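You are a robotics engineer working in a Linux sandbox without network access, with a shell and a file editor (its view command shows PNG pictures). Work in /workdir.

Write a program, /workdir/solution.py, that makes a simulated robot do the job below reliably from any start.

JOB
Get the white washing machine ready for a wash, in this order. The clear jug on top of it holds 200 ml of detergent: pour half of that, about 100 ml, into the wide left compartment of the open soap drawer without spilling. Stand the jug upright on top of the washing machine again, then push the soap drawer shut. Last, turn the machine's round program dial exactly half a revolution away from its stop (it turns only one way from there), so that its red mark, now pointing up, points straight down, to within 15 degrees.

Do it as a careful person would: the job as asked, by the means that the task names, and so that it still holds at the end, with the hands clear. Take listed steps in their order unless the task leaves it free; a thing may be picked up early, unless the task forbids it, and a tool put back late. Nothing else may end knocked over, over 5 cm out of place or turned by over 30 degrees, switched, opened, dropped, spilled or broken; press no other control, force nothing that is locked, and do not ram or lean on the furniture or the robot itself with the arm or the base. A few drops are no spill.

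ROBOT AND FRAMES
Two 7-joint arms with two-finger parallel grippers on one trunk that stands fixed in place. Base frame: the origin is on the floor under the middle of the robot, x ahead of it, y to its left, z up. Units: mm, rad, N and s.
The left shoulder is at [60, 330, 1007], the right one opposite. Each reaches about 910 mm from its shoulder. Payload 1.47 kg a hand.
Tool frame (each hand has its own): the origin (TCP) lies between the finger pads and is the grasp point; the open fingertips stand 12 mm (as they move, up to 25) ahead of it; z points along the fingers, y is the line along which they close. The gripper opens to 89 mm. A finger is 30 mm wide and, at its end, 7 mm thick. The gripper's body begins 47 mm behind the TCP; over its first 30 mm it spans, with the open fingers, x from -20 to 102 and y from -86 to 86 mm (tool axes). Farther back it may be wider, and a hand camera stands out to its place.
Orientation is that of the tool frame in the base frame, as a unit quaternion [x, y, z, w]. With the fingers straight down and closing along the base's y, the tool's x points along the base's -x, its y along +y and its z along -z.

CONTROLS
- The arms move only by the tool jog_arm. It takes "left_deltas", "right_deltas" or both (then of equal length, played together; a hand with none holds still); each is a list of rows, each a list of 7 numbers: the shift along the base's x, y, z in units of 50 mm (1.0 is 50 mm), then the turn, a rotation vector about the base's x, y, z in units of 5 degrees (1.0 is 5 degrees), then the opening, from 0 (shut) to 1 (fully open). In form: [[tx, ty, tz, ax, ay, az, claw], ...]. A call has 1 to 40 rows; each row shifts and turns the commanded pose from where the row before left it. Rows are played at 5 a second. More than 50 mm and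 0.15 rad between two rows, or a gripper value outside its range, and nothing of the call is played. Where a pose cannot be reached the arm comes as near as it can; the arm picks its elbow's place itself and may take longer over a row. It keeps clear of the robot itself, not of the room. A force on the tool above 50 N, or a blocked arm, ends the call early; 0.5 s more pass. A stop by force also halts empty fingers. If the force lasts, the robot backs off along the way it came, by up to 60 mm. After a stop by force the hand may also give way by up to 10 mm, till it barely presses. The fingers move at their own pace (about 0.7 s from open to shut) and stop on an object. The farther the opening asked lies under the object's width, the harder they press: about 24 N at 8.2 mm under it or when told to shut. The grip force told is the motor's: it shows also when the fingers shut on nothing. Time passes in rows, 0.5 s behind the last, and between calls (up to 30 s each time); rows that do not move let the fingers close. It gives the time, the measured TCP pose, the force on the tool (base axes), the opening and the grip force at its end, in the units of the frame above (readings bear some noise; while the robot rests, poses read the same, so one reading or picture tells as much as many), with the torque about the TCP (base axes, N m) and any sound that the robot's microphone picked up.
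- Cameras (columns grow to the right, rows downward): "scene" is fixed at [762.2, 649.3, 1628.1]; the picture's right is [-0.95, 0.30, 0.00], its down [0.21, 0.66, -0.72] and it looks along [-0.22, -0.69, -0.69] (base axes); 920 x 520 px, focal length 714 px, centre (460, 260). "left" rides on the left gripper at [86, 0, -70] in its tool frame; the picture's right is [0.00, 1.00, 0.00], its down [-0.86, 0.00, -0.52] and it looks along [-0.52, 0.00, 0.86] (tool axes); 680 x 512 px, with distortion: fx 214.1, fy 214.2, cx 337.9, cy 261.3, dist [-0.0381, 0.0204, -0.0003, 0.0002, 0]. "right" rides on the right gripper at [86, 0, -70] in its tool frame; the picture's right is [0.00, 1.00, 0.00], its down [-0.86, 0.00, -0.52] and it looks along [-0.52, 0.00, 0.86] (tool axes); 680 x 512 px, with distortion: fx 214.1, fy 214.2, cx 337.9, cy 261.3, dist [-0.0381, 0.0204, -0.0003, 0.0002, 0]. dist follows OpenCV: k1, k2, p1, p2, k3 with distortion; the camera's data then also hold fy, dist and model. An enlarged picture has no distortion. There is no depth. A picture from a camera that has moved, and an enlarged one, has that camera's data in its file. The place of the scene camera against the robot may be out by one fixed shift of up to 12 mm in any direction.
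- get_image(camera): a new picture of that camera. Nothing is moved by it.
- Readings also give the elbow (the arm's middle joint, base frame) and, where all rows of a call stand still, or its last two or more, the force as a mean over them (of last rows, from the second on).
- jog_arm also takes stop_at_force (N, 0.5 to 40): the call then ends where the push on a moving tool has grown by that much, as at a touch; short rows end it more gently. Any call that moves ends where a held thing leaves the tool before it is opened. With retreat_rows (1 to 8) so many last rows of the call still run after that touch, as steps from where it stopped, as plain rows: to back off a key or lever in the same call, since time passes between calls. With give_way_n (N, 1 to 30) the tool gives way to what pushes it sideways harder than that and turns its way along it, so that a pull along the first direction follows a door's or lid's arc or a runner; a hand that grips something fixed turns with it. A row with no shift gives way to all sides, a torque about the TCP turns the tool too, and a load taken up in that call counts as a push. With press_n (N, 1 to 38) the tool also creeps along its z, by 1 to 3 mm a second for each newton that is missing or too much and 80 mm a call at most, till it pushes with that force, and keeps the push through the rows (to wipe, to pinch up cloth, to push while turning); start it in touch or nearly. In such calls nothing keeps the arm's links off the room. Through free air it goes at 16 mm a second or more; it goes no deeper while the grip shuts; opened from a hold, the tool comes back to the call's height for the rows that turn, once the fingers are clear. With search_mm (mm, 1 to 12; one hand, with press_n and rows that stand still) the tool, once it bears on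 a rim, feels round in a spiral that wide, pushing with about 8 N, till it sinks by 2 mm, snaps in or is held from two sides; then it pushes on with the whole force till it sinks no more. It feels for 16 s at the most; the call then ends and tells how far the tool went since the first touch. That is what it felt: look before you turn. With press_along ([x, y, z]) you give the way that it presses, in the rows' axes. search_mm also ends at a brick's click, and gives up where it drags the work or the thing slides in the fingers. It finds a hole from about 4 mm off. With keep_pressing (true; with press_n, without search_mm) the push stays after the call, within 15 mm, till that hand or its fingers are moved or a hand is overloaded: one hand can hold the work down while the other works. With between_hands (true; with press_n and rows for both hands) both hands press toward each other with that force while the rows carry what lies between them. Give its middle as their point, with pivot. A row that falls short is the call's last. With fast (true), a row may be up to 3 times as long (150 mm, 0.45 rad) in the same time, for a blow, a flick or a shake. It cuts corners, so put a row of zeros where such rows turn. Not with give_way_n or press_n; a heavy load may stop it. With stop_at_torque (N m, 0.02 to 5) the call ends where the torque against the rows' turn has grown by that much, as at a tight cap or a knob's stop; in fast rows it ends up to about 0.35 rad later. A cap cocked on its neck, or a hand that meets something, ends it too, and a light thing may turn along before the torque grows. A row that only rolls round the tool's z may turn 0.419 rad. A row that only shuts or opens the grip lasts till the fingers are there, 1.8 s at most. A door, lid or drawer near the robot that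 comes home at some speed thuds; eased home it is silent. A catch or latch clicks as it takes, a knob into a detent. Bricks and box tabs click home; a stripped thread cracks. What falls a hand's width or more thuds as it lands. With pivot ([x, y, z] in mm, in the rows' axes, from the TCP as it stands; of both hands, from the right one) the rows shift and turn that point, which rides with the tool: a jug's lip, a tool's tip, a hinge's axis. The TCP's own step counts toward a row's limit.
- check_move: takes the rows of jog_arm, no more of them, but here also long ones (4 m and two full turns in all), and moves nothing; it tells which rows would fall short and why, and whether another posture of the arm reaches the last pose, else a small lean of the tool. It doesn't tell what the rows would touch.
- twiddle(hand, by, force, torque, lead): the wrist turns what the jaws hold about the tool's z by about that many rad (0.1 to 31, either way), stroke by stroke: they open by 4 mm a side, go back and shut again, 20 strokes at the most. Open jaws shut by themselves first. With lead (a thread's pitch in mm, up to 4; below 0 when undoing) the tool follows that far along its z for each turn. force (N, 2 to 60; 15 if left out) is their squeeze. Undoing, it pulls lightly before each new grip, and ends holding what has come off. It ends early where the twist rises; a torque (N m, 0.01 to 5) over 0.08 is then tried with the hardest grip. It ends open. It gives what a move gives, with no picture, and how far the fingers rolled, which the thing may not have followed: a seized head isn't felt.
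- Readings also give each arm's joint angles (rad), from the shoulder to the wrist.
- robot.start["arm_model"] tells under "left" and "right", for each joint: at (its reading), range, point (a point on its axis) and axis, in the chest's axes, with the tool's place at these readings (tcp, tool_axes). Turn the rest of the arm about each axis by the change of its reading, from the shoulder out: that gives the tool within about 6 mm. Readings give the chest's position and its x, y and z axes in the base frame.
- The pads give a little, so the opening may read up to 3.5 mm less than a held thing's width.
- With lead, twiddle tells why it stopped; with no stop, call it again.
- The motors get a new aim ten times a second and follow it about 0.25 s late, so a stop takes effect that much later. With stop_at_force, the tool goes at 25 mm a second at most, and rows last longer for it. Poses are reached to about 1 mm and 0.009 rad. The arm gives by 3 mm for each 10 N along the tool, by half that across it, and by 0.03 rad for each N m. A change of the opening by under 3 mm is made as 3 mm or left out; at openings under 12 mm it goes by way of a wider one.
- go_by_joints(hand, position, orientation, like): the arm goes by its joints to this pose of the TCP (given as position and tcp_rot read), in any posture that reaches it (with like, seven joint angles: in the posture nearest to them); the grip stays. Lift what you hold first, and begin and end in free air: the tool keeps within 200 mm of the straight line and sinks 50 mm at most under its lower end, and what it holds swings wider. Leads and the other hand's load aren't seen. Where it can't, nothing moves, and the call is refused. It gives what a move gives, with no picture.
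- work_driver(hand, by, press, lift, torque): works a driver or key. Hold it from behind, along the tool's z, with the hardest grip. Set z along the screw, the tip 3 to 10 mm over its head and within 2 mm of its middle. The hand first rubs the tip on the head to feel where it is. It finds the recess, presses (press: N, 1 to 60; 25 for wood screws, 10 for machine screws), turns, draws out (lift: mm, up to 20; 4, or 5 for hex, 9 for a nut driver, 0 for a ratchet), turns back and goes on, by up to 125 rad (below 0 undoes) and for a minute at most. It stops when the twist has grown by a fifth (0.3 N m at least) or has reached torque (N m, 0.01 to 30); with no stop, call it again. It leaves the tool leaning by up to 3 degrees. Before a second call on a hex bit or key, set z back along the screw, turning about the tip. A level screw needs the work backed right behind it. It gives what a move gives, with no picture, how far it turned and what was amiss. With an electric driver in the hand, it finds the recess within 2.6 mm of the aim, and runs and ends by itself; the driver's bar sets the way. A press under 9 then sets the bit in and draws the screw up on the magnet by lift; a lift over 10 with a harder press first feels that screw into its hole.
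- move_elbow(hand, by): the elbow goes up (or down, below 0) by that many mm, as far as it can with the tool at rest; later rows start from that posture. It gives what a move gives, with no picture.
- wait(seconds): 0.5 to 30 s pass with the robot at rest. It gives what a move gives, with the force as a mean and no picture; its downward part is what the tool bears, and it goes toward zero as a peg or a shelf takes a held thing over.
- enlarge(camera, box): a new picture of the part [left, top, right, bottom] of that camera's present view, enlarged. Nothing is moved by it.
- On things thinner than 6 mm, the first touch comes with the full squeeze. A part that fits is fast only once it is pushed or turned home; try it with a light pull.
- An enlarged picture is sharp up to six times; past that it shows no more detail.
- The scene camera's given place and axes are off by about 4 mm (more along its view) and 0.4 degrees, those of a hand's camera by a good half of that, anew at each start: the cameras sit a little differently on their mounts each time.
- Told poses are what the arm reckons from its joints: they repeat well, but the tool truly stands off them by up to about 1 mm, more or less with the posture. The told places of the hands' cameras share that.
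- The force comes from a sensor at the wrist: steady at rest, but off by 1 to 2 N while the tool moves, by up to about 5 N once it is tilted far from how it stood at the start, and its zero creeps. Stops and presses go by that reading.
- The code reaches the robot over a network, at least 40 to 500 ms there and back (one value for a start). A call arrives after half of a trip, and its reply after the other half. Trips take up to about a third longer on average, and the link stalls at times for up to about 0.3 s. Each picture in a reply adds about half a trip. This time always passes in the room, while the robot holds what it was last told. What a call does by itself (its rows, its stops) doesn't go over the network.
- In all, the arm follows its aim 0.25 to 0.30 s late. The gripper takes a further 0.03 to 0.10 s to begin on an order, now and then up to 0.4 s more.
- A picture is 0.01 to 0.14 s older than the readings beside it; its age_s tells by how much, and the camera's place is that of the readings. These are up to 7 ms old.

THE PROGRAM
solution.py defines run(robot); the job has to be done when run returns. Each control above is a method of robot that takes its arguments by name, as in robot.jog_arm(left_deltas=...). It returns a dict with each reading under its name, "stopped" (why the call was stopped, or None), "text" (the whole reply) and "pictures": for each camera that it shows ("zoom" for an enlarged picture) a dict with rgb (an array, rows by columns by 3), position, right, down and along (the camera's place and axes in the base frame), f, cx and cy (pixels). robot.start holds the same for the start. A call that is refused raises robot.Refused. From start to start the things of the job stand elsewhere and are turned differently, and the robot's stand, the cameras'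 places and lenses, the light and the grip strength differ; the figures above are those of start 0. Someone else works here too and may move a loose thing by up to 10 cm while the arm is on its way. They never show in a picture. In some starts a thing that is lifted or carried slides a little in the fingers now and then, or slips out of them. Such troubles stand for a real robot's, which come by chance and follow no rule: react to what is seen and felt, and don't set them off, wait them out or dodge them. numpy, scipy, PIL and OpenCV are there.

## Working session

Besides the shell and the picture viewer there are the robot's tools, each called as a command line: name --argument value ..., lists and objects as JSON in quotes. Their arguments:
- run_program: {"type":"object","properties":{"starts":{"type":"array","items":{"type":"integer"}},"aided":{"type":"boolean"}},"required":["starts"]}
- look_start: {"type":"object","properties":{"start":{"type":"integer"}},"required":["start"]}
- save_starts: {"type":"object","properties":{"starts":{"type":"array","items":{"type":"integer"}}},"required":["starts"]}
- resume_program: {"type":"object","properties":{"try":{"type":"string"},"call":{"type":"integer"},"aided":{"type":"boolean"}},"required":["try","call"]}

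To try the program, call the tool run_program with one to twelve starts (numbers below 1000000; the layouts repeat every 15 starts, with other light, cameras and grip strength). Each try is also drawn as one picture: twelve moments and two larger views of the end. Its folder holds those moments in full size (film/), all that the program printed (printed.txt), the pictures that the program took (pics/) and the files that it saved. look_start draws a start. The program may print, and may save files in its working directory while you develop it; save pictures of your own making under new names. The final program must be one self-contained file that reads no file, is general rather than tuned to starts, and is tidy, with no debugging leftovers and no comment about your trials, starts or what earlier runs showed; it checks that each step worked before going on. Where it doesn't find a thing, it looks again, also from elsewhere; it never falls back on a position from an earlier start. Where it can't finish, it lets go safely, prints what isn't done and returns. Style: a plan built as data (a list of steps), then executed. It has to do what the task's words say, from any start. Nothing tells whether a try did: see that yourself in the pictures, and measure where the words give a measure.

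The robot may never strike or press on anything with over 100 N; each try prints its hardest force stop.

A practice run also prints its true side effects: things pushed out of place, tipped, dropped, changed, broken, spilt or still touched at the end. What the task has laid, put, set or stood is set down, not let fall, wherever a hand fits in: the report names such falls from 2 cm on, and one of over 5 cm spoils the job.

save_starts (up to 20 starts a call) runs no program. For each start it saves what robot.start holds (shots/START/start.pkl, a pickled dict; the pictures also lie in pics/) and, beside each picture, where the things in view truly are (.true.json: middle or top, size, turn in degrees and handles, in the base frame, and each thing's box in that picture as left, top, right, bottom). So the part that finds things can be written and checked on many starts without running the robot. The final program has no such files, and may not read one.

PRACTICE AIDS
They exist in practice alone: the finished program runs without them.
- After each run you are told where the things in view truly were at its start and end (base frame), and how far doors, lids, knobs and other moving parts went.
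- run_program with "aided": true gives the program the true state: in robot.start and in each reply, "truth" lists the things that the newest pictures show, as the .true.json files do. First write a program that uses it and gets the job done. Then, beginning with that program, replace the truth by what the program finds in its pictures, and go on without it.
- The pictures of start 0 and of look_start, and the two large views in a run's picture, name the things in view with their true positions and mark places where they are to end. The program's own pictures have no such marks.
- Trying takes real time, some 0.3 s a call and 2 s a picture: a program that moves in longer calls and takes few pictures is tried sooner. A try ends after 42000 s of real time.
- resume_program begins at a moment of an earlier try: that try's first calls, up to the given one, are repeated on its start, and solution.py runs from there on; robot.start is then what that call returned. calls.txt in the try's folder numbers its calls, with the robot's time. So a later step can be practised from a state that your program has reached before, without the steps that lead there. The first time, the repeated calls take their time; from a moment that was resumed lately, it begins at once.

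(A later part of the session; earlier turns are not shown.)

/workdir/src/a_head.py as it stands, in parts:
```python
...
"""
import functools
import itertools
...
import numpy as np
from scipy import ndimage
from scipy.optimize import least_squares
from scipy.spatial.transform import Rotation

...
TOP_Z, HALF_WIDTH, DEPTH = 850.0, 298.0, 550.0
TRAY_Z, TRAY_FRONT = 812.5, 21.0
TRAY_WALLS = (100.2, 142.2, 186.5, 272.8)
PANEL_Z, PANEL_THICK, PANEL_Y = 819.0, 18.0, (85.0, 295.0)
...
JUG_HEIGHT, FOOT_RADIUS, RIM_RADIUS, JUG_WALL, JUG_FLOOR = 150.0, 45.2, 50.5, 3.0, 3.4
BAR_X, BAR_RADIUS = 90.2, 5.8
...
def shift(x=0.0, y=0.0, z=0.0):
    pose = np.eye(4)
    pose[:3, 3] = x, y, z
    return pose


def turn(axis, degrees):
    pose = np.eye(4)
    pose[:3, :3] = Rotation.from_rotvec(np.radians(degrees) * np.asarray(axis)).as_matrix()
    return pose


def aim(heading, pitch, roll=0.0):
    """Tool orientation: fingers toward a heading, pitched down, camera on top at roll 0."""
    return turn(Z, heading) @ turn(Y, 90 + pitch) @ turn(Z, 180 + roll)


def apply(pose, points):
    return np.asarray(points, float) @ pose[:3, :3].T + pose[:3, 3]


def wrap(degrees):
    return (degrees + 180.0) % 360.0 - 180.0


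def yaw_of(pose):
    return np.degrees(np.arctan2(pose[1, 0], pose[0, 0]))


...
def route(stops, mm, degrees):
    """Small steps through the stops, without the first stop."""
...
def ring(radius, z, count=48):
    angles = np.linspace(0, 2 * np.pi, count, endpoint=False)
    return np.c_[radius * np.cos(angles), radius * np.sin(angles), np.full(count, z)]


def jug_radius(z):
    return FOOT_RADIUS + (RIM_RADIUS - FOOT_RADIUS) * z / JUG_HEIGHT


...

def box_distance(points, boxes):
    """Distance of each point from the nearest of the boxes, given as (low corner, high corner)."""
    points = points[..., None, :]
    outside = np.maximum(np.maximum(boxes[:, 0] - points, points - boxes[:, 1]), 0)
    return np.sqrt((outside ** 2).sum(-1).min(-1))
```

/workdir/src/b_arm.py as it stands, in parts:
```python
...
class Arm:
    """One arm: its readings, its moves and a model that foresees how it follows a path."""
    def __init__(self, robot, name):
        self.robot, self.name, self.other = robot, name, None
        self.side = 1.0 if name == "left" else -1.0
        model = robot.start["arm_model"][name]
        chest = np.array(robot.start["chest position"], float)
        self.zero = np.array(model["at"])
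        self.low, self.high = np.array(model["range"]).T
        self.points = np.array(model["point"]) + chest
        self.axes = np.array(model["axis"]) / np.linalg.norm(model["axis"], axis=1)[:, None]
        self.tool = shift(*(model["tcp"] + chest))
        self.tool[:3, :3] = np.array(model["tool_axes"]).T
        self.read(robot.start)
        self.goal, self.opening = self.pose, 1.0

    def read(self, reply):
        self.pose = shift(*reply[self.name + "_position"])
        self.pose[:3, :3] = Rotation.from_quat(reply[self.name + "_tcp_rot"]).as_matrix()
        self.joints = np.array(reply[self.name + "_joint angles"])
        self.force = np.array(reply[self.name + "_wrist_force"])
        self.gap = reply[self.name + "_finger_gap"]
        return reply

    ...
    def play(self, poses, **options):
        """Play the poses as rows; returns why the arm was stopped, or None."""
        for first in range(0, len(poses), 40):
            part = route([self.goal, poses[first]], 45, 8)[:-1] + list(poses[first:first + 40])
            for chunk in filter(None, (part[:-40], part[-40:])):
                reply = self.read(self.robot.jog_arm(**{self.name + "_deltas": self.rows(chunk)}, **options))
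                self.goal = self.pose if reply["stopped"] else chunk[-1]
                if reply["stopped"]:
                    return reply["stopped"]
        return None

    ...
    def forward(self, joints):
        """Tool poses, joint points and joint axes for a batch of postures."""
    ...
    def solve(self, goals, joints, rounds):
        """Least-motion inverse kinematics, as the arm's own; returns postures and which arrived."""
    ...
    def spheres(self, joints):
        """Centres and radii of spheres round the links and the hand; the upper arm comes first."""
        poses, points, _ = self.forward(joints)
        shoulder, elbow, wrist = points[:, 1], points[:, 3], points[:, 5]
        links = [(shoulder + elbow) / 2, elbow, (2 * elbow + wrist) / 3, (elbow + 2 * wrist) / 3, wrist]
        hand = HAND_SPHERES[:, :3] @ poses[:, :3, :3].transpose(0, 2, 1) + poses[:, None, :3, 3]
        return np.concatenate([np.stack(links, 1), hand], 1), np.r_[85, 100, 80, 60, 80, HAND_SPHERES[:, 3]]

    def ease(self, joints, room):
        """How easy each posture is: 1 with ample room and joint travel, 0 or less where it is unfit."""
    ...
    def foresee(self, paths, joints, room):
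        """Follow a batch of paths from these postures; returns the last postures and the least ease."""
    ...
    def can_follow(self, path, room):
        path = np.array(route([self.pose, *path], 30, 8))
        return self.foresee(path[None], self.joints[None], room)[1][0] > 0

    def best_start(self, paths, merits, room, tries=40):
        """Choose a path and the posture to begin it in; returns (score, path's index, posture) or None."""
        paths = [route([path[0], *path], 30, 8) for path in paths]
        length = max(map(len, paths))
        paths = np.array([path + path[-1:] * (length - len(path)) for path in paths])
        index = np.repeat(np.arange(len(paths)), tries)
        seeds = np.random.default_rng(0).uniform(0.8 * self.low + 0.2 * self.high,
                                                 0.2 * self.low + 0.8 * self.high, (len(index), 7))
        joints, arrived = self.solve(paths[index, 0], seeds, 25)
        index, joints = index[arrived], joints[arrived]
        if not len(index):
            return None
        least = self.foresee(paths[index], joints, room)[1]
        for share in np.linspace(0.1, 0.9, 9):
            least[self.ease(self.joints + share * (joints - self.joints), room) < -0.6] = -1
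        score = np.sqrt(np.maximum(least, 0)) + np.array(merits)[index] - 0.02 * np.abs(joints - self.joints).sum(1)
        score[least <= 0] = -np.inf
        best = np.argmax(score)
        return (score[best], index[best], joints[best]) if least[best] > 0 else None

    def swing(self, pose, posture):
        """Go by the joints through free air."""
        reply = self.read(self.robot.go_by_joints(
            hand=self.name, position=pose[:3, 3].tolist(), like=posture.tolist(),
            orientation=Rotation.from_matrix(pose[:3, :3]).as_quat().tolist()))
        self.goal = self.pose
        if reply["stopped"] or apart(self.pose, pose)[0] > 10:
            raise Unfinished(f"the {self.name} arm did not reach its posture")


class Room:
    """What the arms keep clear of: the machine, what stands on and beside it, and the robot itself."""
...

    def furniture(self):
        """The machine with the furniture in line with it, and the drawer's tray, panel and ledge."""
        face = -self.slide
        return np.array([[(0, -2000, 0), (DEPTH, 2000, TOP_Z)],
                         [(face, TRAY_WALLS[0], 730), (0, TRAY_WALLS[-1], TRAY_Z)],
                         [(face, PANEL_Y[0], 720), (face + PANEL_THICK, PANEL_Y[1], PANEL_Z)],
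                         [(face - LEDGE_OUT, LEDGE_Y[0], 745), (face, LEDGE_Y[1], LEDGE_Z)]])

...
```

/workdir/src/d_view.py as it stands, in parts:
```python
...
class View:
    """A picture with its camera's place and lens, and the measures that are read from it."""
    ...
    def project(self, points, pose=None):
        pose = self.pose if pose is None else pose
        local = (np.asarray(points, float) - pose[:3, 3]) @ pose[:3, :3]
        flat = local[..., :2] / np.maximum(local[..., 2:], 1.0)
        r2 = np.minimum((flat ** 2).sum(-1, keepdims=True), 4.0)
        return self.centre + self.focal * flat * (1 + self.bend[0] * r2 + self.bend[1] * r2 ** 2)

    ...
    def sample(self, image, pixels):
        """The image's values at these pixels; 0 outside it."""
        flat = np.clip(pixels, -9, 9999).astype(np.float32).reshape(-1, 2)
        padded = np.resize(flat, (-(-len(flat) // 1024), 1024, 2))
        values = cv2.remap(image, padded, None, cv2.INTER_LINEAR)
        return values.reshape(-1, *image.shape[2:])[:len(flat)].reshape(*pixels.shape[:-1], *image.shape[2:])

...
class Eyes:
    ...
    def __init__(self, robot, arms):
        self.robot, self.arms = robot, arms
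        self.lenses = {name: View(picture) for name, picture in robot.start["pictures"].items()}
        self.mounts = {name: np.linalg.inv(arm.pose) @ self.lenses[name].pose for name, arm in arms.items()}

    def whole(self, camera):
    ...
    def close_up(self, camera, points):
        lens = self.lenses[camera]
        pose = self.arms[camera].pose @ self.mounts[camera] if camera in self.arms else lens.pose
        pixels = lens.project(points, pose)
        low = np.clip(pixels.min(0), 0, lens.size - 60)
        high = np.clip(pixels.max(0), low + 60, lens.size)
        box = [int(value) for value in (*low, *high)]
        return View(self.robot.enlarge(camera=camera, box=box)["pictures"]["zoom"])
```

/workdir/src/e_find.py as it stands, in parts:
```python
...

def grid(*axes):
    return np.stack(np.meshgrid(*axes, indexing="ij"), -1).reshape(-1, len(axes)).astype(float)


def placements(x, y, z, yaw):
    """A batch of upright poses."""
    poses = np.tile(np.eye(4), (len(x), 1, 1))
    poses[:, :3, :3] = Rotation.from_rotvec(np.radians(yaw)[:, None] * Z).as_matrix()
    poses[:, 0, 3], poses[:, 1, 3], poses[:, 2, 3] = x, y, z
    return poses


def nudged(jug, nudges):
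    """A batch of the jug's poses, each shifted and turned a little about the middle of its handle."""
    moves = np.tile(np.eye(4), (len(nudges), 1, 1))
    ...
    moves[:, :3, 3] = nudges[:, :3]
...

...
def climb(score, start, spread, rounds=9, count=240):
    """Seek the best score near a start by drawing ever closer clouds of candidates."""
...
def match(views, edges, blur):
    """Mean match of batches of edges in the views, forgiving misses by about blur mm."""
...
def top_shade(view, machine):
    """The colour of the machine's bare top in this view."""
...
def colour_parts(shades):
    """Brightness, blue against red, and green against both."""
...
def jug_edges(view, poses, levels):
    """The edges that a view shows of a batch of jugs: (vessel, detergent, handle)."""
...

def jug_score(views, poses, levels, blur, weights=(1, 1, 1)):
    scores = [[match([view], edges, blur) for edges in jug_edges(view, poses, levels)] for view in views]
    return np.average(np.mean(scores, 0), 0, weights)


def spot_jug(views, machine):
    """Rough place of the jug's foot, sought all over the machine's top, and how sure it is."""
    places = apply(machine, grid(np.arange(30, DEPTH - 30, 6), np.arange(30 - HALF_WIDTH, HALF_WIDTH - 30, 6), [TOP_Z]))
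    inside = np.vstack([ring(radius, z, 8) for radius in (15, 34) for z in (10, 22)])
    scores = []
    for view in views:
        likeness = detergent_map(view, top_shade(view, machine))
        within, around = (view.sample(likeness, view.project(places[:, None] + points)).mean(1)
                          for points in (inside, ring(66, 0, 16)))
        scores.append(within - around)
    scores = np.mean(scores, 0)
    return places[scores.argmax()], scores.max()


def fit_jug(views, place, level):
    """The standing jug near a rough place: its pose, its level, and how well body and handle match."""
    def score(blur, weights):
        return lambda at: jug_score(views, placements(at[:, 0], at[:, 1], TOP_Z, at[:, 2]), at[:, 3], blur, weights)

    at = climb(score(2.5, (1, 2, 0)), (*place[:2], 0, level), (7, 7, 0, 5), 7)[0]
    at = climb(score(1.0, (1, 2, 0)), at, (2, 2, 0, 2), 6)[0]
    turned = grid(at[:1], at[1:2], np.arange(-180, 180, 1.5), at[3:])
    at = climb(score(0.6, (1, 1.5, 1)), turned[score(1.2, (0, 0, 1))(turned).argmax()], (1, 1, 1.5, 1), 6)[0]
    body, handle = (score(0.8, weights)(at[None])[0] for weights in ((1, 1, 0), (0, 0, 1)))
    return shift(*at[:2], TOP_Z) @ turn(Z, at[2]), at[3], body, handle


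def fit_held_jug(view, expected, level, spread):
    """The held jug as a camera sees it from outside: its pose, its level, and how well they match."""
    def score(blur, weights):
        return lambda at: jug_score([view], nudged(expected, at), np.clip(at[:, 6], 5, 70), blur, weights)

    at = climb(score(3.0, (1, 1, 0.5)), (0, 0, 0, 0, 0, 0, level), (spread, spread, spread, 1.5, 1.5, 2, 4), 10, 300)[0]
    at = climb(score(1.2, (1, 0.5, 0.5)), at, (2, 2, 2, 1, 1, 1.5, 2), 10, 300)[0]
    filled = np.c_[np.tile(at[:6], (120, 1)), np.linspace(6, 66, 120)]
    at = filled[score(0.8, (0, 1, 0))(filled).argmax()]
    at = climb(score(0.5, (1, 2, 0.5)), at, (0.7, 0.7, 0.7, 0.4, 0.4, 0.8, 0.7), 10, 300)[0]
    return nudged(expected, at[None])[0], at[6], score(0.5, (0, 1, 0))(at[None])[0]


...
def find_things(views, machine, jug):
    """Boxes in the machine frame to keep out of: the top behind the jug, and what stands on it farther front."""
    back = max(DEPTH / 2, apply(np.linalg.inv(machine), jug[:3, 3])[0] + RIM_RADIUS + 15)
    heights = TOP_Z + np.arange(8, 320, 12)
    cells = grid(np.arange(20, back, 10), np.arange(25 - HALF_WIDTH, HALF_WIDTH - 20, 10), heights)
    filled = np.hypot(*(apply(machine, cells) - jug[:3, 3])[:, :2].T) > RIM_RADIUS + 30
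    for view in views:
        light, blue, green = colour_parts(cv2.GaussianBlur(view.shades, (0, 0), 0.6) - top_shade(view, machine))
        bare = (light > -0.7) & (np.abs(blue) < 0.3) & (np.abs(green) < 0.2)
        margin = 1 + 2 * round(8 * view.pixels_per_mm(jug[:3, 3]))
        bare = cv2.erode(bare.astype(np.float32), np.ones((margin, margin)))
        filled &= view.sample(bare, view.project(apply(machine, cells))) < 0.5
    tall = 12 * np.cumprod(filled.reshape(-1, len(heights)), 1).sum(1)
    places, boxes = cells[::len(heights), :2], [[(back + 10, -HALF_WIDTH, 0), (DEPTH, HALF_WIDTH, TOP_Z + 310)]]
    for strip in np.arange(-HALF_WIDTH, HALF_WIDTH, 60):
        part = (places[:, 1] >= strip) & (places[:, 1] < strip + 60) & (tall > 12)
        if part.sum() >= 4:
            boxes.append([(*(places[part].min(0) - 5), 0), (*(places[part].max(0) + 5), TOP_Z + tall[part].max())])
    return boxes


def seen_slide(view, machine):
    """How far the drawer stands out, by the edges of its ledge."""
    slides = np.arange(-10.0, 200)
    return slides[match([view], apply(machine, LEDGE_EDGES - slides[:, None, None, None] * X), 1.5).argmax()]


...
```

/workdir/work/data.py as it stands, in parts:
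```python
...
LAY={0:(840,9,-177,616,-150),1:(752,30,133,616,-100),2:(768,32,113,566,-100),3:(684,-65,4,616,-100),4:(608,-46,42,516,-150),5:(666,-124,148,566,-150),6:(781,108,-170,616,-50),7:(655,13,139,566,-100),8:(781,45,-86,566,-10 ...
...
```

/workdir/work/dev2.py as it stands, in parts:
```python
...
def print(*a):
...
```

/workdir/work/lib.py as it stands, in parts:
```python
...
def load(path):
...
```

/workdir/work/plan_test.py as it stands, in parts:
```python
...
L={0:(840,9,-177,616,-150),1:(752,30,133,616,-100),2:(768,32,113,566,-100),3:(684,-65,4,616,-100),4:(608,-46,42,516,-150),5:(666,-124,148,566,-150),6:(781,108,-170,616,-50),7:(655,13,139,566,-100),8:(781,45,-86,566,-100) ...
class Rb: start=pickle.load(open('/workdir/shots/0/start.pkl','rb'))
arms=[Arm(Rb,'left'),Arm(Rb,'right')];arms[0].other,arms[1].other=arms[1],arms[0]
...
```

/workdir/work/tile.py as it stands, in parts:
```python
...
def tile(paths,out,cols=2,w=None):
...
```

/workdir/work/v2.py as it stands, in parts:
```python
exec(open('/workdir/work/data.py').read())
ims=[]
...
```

View /tmp/t.png

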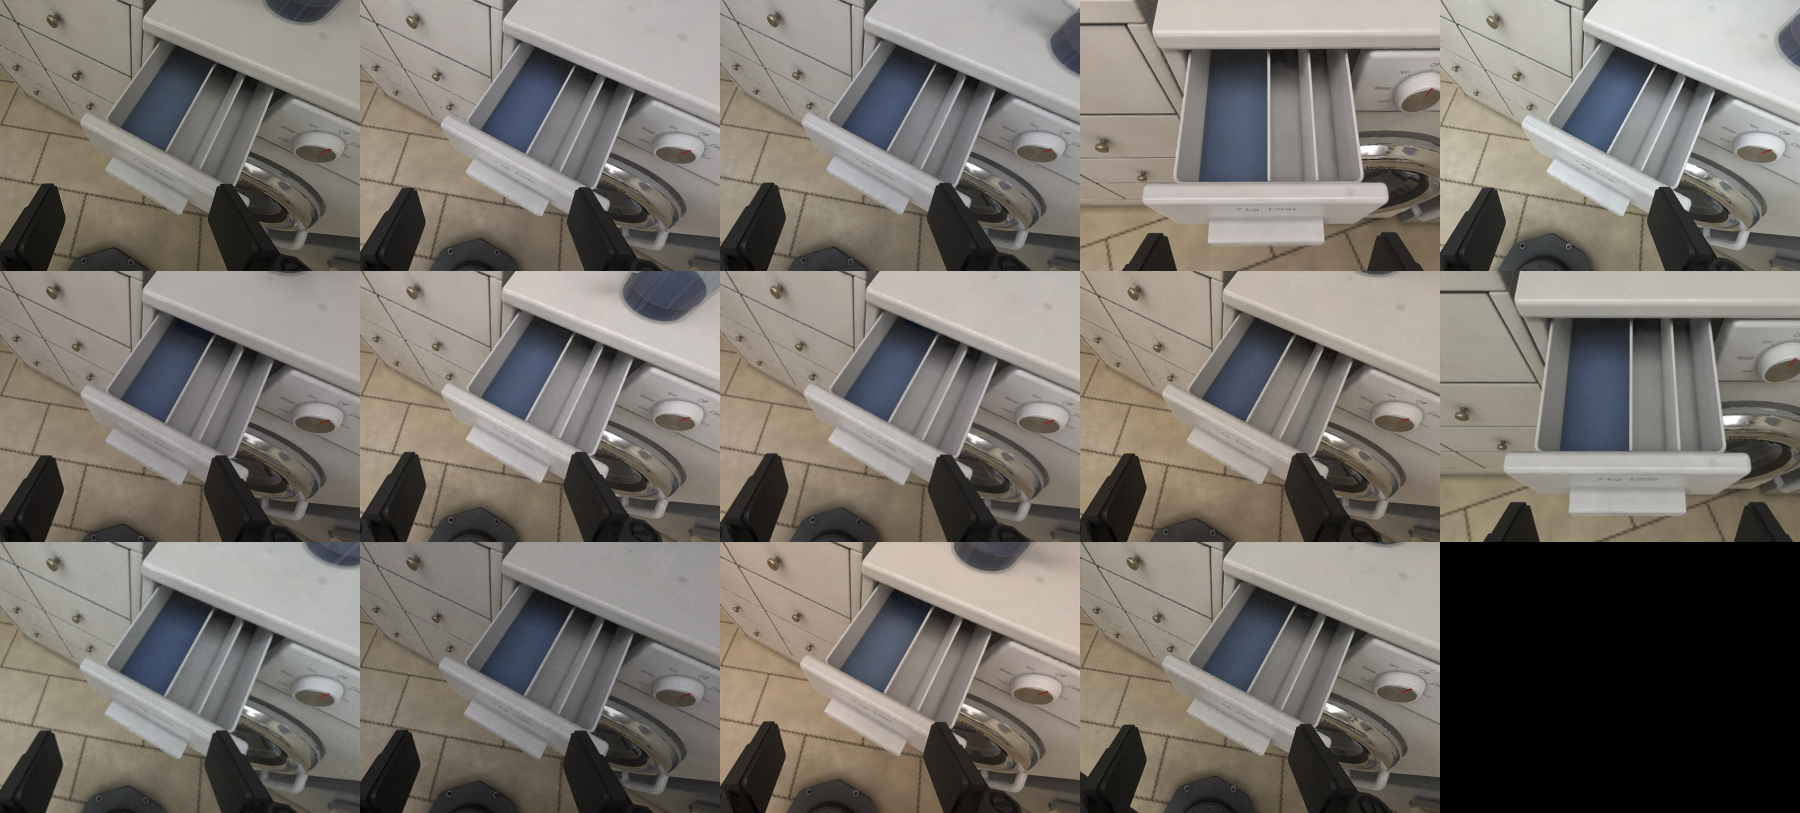

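```bash
cd /workdir && python - <<'E'
s=open('src/e_find.py').read()
a=s.index('def fit_jug(views');b=s.index('def fit_held_jug')
s=s[:a]+'''def fit_jug(view, place, level):
    """The standing jug near a rough place, with how well its handle matches at each of the YAWS."""
    def score(blur):
        return lambda at: (jug_score(view, placements(*at.T[:3], np.zeros(len(at))), at[:, 3], blur, (1, 2, 0))
                           - 4e-4 * (at[:, 2] - TOP_Z) ** 2)

    at = climb(score(2.5), (*place[:2], TOP_Z, level), (9, 9, 2, 5), 8)[0]
    at = climb(score(1.0), at, (2, 2, 2, 2), 7)[0]
    at = climb(score(0.5), at, (0.7, 0.7, 0.7, 0.7), 7)[0]
    turned, levels = placements(*np.tile(at[:3], (len(YAWS), 1)).T, YAWS), np.full(len(YAWS), at[3])
    quality = jug_score(view, turned[:1], levels[:1], 0.8, (1, 1, 0))[0]
    return StandingJug(at[:2], at[3], quality, jug_score(view, turned, levels, 1.2, (0, 0, 1)))


'''+s[b:]
a=s.index('def jug_score');b=s.index('def spot_jug')
s=s[:a]+'''def jug_score(view, poses, levels, blur, weights):
    parts = zip(jug_edges(view, poses, levels), weights)
    return sum(weight * match([view], edges, blur) for edges, weight in parts if weight) / sum(weights)


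'''+s[b:]
s=s.replace('jug_score([view], nudged','jug_score(view, nudged')
s=s.replace('''def grid(*axes):''','''YAWS = np.arange(-180, 180, 1.0)
StandingJug = collections.namedtuple("StandingJug", "place level quality handles")
HeldJug = collections.namedtuple("HeldJug", "pose level quality")


def grid(*axes):''')
s=s.replace("return nudged(expected, at[None])[0], at[6], score(0.5, (0, 1, 0))(at[None])[0]","return HeldJug(nudged(expected, at[None])[0], at[6], score(0.5, (0, 1, 0))(at[None])[0])")
s=s.replace("TOP_Z + tall[part].max())])","TOP_Z + tall[part].max() - 20)])")
s=s.replace('''def seen_slide(''','''def detergent_in_drawer(view, room):
    """The share of the wide compartment's floor that looks blue."""
    floor = grid(np.arange(50, 120, 5) - room.slide, np.linspace(TRAY_WALLS[2] + 12, TRAY_WALLS[3] - 12, 12), [750])
    shades = view.sample(view.shades, view.project(apply(room.machine, floor))) - top_shade(view, room.machine)
    return np.mean(colour_parts(shades)[1] > 0.25)


def seen_slide(''')
open('src/e_find.py','w').write(s)
s=open('src/a_head.py').read()
s=s.replace('import functools','import collections\nimport functools').replace('from scipy import ndimage\nfrom scipy.optimize import least_squares\n','')
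s=s.replace('''def box_distance(''','''def corners(low, high):
    return np.array(list(itertools.product(*zip(low, high))), float)


def round_jug(jug, margin):
    """Corners of a box round the jug and its handle."""
    return apply(jug, corners(np.array([-RIM_RADIUS, -RIM_RADIUS, 0]) - margin,
                              np.array([BAR_X + BAR_RADIUS, RIM_RADIUS, JUG_HEIGHT]) + margin))


def box_distance(''')
open('src/a_head.py','w').write(s)
s=open('src/b_arm.py').read()
s=s.replace('''        self.goal, self.opening = self.pose, 1.0
''','''        self.goal, self.opening, self.clicks = self.pose, 1.0, 0
''').replace('''                self.goal = self.pose if reply["stopped"] else chunk[-1]
''','''                self.goal = self.pose if reply["stopped"] else chunk[-1]
                self.clicks += reply["text"].count("click")
''').replace('''    def furniture(self):''','''    def beside(self, jug):
        """The same room with the jug in it."""
        points = apply(np.linalg.inv(self.machine), round_jug(jug, 5))
        return Room(self.machine, self.slide, [*self.things, [points.min(0), points.max(0)]])

    def furniture(self):''')
open('src/b_arm.py','w').write(s)
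E
cat > src/c_paths.py <<'E'


# ------------------------------------------------------------------------------------- paths

GRIP_Z, CARRY_LIFT, LAST_TILT = 95.0, 50.0, 86.0
FINGERTIP, DIAL_REACH = 24.5, 30.0
LIP = np.array([-RIM_RADIUS, 0.0, JUG_HEIGHT])
JUG_SKIN = np.vstack([ring(jug_radius(z), z, 24) for z in np.linspace(0, JUG_HEIGHT, 31)])

# One way to do a step: the tool's stops, how much it is preferred, and what else the step has to know of it.
Way = collections.namedtuple("Way", "stops merit detail", defaults=(0.0, None))


def parking(side):
    return shift(170, side * 480, 1170) @ turn(Y, 180) @ turn(Z, side * 90)


def gate(room, pose):
    """The pose carried up into the free air before the machine, where the arm may swing."""
    x, y, _ = apply(np.linalg.inv(room.machine), pose[:3, 3])
    free = pose.copy()
    free[:3, 3] = apply(room.machine, (min(x, -40), np.clip(y, -60, 280), 1130))
    return free


def handle_grip(side, swing, pitch):
    """Tool pose in the jug frame with one finger through the handle; swing 90 is square to it."""
    return shift(BAR_X, 0, GRIP_Z) @ aim(side * (swing - 180), pitch) @ shift(z=-4)


def to_handle(grip):
    """Stops on the way to a grip of the handle: high, near, and just before it."""
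    return [shift(z=90) @ grip @ shift(z=-110), shift(z=15) @ grip @ shift(z=-85), grip @ shift(z=-50)]


def to_rim(pinch):
    """The stop on the way down to a pinch of the rim."""
    return [shift(z=70) @ pinch]


class PourPath:
    """The jug's poses while it tips over the wide compartment, its handle toward a bearing."""

    def __init__(self, room, bearing):
        self.room, self.bearing = room, bearing
        middle = ((TRAY_FRONT - room.slide) / 2 - 8, (TRAY_WALLS[2] + TRAY_WALLS[3]) / 2, 0)
        self.spot = middle + 12 * turn(Z, bearing)[:3, 0]
        self.tilts = np.arange(0.0, LAST_TILT + 1, 2)
        boxes, heights = room.furniture(), []
        for tilt in self.tilts:
            skin = apply(self.placed(tilt, 0.0), JUG_SKIN)[:, None]
            over = ((skin[..., :2] > boxes[:, 0, :2] - 12) & (skin[..., :2] < boxes[:, 1, :2] + 12)).all(-1)
            heights.append((boxes[:, 1, 2] - skin[..., 2])[over].max() + 14)
        margin = np.interp(self.tilts, (0, 50, 66), (TOP_Z + CARRY_LIFT + JUG_HEIGHT - heights[0], 25, 0))
        self.heights = np.maximum.accumulate((heights + margin)[::-1])[::-1]

    def placed(self, tilt, height):
        return shift(*self.spot[:2], height) @ turn(Z, self.bearing) @ turn(Y, -tilt) @ shift(*-LIP)

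    def at(self, tilt):
        return self.room.machine @ self.placed(tilt, np.interp(tilt, self.tilts, self.heights))

    def between(self, first, last, step):
        count = int(np.ceil(abs(last - first) / step)) + 1
        return [self.at(tilt) for tilt in np.linspace(first, last, count + 1)[1:]]


def pouring_ways(room, jug):
    """Ways to take the jug by its handle and tip it over the drawer; the detail is (grip, pour path)."""
    pours = [PourPath(room, bearing) for bearing in (70, 90, 115, 145, 180, 215, 245, 270, 290)]
    ways = []
    for side, swing, pitch, pour in itertools.product((1, -1), (80, 70, 60), (12, 24), pours):
        heading = side * (swing - 180)
        if abs(wrap(yaw_of(jug) + heading)) > 115 or abs(wrap(pour.bearing + heading)) > 100:
            continue
        grip = handle_grip(side, swing, pitch)
        carried = [jug, shift(z=CARRY_LIFT) @ jug, pour.at(0)]
        carried = [jug, *route(carried, 30, 8), *pour.between(0, LAST_TILT, 8)]
        stops = to_handle(jug @ grip) + [pose @ grip for pose in carried]
        merit = -0.008 * (pour.heights[-6] - TRAY_Z) - 0.01 * (80 - swing)
        ways.append(Way([gate(room, stops[0]), *stops], merit, (grip, pour)))
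    return ways


def turning_ways(room, jug):
    """Ways to pinch the jug's rim and stand it with its handle to one side; the detail is (pinch, new pose)."""
    x, y, _ = apply(np.linalg.inv(room.machine), jug[:3, 3])
    spot = apply(room.machine, (np.clip(x, 80, max(130, x - 100)), y, TOP_Z))
    ways = []
    for heading, side, pitch, yaw in itertools.product(range(-75, 76, 30), (1, -1), (80, 65, 50), (95, -95)):
        by = wrap(yaw - yaw_of(jug))
        if abs(heading + by) > 100 or abs(wrap(heading + 90 * side - yaw_of(jug))) < 45:
            continue
        pinch = turn(Z, heading - yaw_of(jug)) @ shift(0, side * (RIM_RADIUS - 2.5), JUG_HEIGHT - 3) @ aim(0, pitch)
        new = shift(*spot) @ turn(Z, yaw)
        carried = [jug, *route([jug, shift(z=10) @ jug, shift(z=10) @ new, new], 10, 5)]
        stops = to_rim(jug @ pinch) + [pose @ pinch for pose in carried] + to_rim(new @ pinch)
        ways.append(Way([gate(room, stops[0]), *stops, gate(room, stops[-1])], 0.01 * pitch - 0.002 * abs(by),
                        (pinch, new)))
    return ways


def watching_ways(arm, jug):
    """Ways for the free hand to see the held jug from the side, past the arm that holds it."""
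    centres, radii = arm.other.spheres(arm.other.joints[None])
    centres = np.vstack([centres[0], apply(arm.other.pose, [(0, 0, -25)])])
    radii, target = np.r_[radii, 25], apply(jug, (0, 0, 35))
    ways = []
    for bearing, reach, rise, roll in itertools.product(range(60, 181, 20), (280, 380), (16, 28), (0, 90, -90)):
        sight = aim(arm.side * bearing + 180, rise, roll)
        hidden = np.linalg.norm(target - np.arange(30, reach, 15)[:, None, None] * sight[:3, 2] - centres, axis=-1)
        clear = (hidden - radii).min()
        if clear > 20:
            look = shift(*target) @ sight @ shift(z=-reach) @ turn(Y, 12) @ shift(*-arm.camera[:3, 3])
            start = look.copy()
            start[:3, 3] = parking(arm.side)[:3, 3] + 50 * X
            ways.append(Way([start, look], 0.02 * min(clear, 55) - 0.01 * rise - 0.001 * reach))
    return ways


def pushing_ways(room):
    """Ways to push the drawer's panel with shut fingertips: gate, looking place, start, end, and away."""
    ways = []
    for heading, pitch in itertools.product((-30, 0, 30), (25, 40)):
        tips = apply(aim(heading, pitch), corners((-15, -7, FINGERTIP), (15, 7, FINGERTIP)))
        flush = room.machine @ shift(*(np.array([0, np.mean(PANEL_Y), PANEL_Z - 13]) - tips[tips[:, 0].argmax()]))
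        stops = [flush @ shift(x, 0, z) @ aim(heading, pitch) for x, z in (
            (-room.slide - 30, 110), (-room.slide - 25, 0), (0, 0), (-70, 0), (-150, 110))]
        ways.append(Way([gate(room, stops[0]), *stops, gate(room, stops[-1])]))
    return ways


def on_dial(dial, roll):
    """Tool pose with the fingertips round the dial, just short of the panel."""
    return dial @ shift(-DIAL_REACH) @ aim(0, 0, roll)


def dial_ways(room, dial):
    """Ways to come down over the dial and give it quarter turns; the detail is (resting roll, first roll)."""
    ways = []
    for first in (-105, -90, -70, -45, -20, 0):
        resting = np.clip(0, first, first + 90)
        rest = on_dial(dial, resting)
        look = shift(-10, 0, 75) @ rest
        strokes = [on_dial(dial, first + roll) for roll in (0, 90, 0, 90)]
        ways.append(Way([gate(room, look), look, rest, *strokes, rest, look], 0.0, (resting, first)))
    return ways
E
python - <<'E'
s=open('/workdir/src/d_view.py').read()
s=s.replace('''        self.mounts = {name: np.linalg.inv(arm.pose) @ self.lenses[name].pose for name, arm in arms.items()}
''','').replace("self.arms[camera].pose @ self.mounts[camera]","self.arms[camera].pose @ self.arms[camera].camera")
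open('/workdir/src/d_view.py','w').write(s)
s=open('/workdir/src/b_arm.py').read()
s=s.replace('''        self.read(robot.start)
''','''        self.read(robot.start)
        self.camera = np.linalg.inv(self.pose) @ View(robot.start["pictures"][name]).pose
''')
a=s.index('    def best_start');b=s.index('    def swing')
s=s[:a]+'''    def best_start(self, ways, room, tries):
        """Choose a way and the posture to begin it in; returns (score, way, posture) or None."""
        paths = [route([way.stops[0], *way.stops], 30, 8) for way in ways]
        length = max(map(len, paths))
        paths = np.array([path + path[-1:] * (length - len(path)) for path in paths])
        index = np.repeat(np.arange(len(paths)), tries)
        seeds = np.random.default_rng(0).uniform(0.8 * self.low + 0.2 * self.high,
                                                 0.2 * self.low + 0.8 * self.high, (len(index), 7))
        joints, arrived = self.solve(paths[index, 0], seeds, 25)
        index, joints = index[arrived], joints[arrived]
        if not len(index):
            return None
        least = self.foresee(paths[index], joints, room)[1]
        for share in np.linspace(0.1, 0.9, 9):
            least[self.ease(self.joints + share * (joints - self.joints), room) < -0.6] = -1
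        merits = np.array([way.merit for way in ways])[index] - 0.02 * np.abs(joints - self.joints).sum(1)
        score = np.where(least > 0, np.sqrt(np.abs(least)) + merits, -np.inf)
        best = np.argmax(score)
        return (score[best], ways[index[best]], joints[best]) if least[best] > 0 else None

'''+s[b:]
open('/workdir/src/b_arm.py','w').write(s)
E
cat > /workdir/work/t_watch.py <<'E'
exec(open('/workdir/work/data.py').read())
class Rb: start=pickle.load(open('/workdir/shots/0/start.pkl','rb'))
arms=[Arm(Rb,'left'),Arm(Rb,'right')];arms[0].other,arms[1].other=arms[1],arms[0]
PK=np.array([-1.1,-0.88,0.07,2.12,0.06,1.89,0.53])
def put(a,q): a.joints=q;a.pose=a.forward(q[None])[0][0]
for k in eval(sys.argv[1]):
    x,y,yaw,xf,ym=LAY[k]
    for a in arms: put(a,PK)
    room=Room(shift(xf,ym),160,[[(max(285,x-xf+75),-298,0),(550,298,1160)],[(180,-110,0),(275,2,905)]])
    jug=shift(x,y,850)@turn(Z,yaw);t=time.time()
    W=pouring_ways(room,jug);R=[(*r,a) for a in arms if W and (r:=a.best_start(W,room,40))]
    if not R: print(k,'none');continue
    sc,w,q,a=max(R,key=lambda r:r[0]);grip,pour=w.detail;t1=time.time()-t
    n=len(pour.between(0,LAST_TILT,8));q=a.foresee(np.array(route([w.stops[0],*w.stops[:-n]],30,8))[None],q[None],room)[0][0];put(a,q)
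    t=time.time();V=watching_ways(a.other,pour.at(0));r=a.other.best_start(V,room.beside(pour.at(0)),20) if V else None
    if r:
        cam=r[1].stops[1]@a.other.camera;d=cam[:3,3]-apply(pour.at(0),(0,0,35));put(a.other,r[2])
        ok=a.can_follow([p@grip for p in pour.between(0,LAST_TILT,8)],room)
        print(k,a.name,round(sc,2),pour.bearing,round(t1,1),'watch',len(V),round(r[0],2),round(r[1].merit,2),'bearing',round(np.degrees(np.arctan2(d[1],d[0]))),'dist',round(np.linalg.norm(d)),'rise',round(np.degrees(np.arcsin(d[2]/np.linalg.norm(d)))),'up',r[1].stops[1][:3,0].round(1),ok,round(time.time()-t,1))
    else: print(k,a.name,round(sc,2),pour.bearing,'no watch',len(V))
E
cd /workdir; (python work/t_watch.py "range(8)" > /tmp/o1.txt 2>&1 & python work/t_watch.py "range(8,15)" > /tmp/o2.txt 2>&1; wait); cat /tmp/o1.txt /tmp/o2.txt
```

```text
0 right 0.56 180 2.2 watch 78 1.57 0.66 bearing 80 dist 280 rise 16 up [1.  0.  0.1] True 0.5
1 left 0.59 90 1.9 watch 84 1.58 0.66 bearing -80 dist 280 rise 16 up [ 1.  -0.   0.1] True 0.6
2 left 0.59 180 1.6 watch 48 1.56 0.66 bearing -60 dist 280 rise 16 up [0.9 0.3 0.1] True 0.4
3 none
4 left 0.28 115 1.0 watch 60 1.57 0.66 bearing -100 dist 280 rise 16 up [-1.  -0.   0.1] True 0.5
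5 right 0.57 180 2.4 watch 78 1.57 0.66 bearing 80 dist 280 rise 16 up [1.  0.  0.1] True 0.5
6 right 0.57 180 2.5 watch 78 1.59 0.66 bearing 100 dist 280 rise 16 up [0.9 0.4 0.1] True 0.6
7 left 0.6 180 1.9 watch 48 1.56 0.66 bearing -60 dist 280 rise 16 up [0.9 0.3 0.1] True 0.4
8 right 0.47 270 1.6 watch 84 1.57 0.66 bearing 80 dist 280 rise 16 up [1.  0.  0.1] True 0.6
9 left 0.55 90 1.6 watch 84 1.58 0.66 bearing -80 dist 280 rise 16 up [ 1.  -0.   0.1] True 0.7
10 left 0.59 90 1.6 watch 84 1.58 0.66 bearing -80 dist 280 rise 16 up [ 1.  -0.   0.1] True 0.6
11 left 0.55 180 1.6 watch 48 1.56 0.66 bearing -60 dist 280 rise 16 up [0.9 0.3 0.1] True 0.4
12 right 0.43 270 1.6 watch 84 1.57 0.66 bearing 80 dist 280 rise 16 up [1.  0.  0.1] True 0.6
13 right -0.07 290 1.0 watch 84 1.57 0.66 bearing 80 dist 280 rise 16 up [1.  0.  0.1] True 0.6
14 left 0.6 180 1.8 watch 48 1.56 0.66 bearing -60 dist 280 rise 16 up [0.9 0.3 0.1] True 0.5
```

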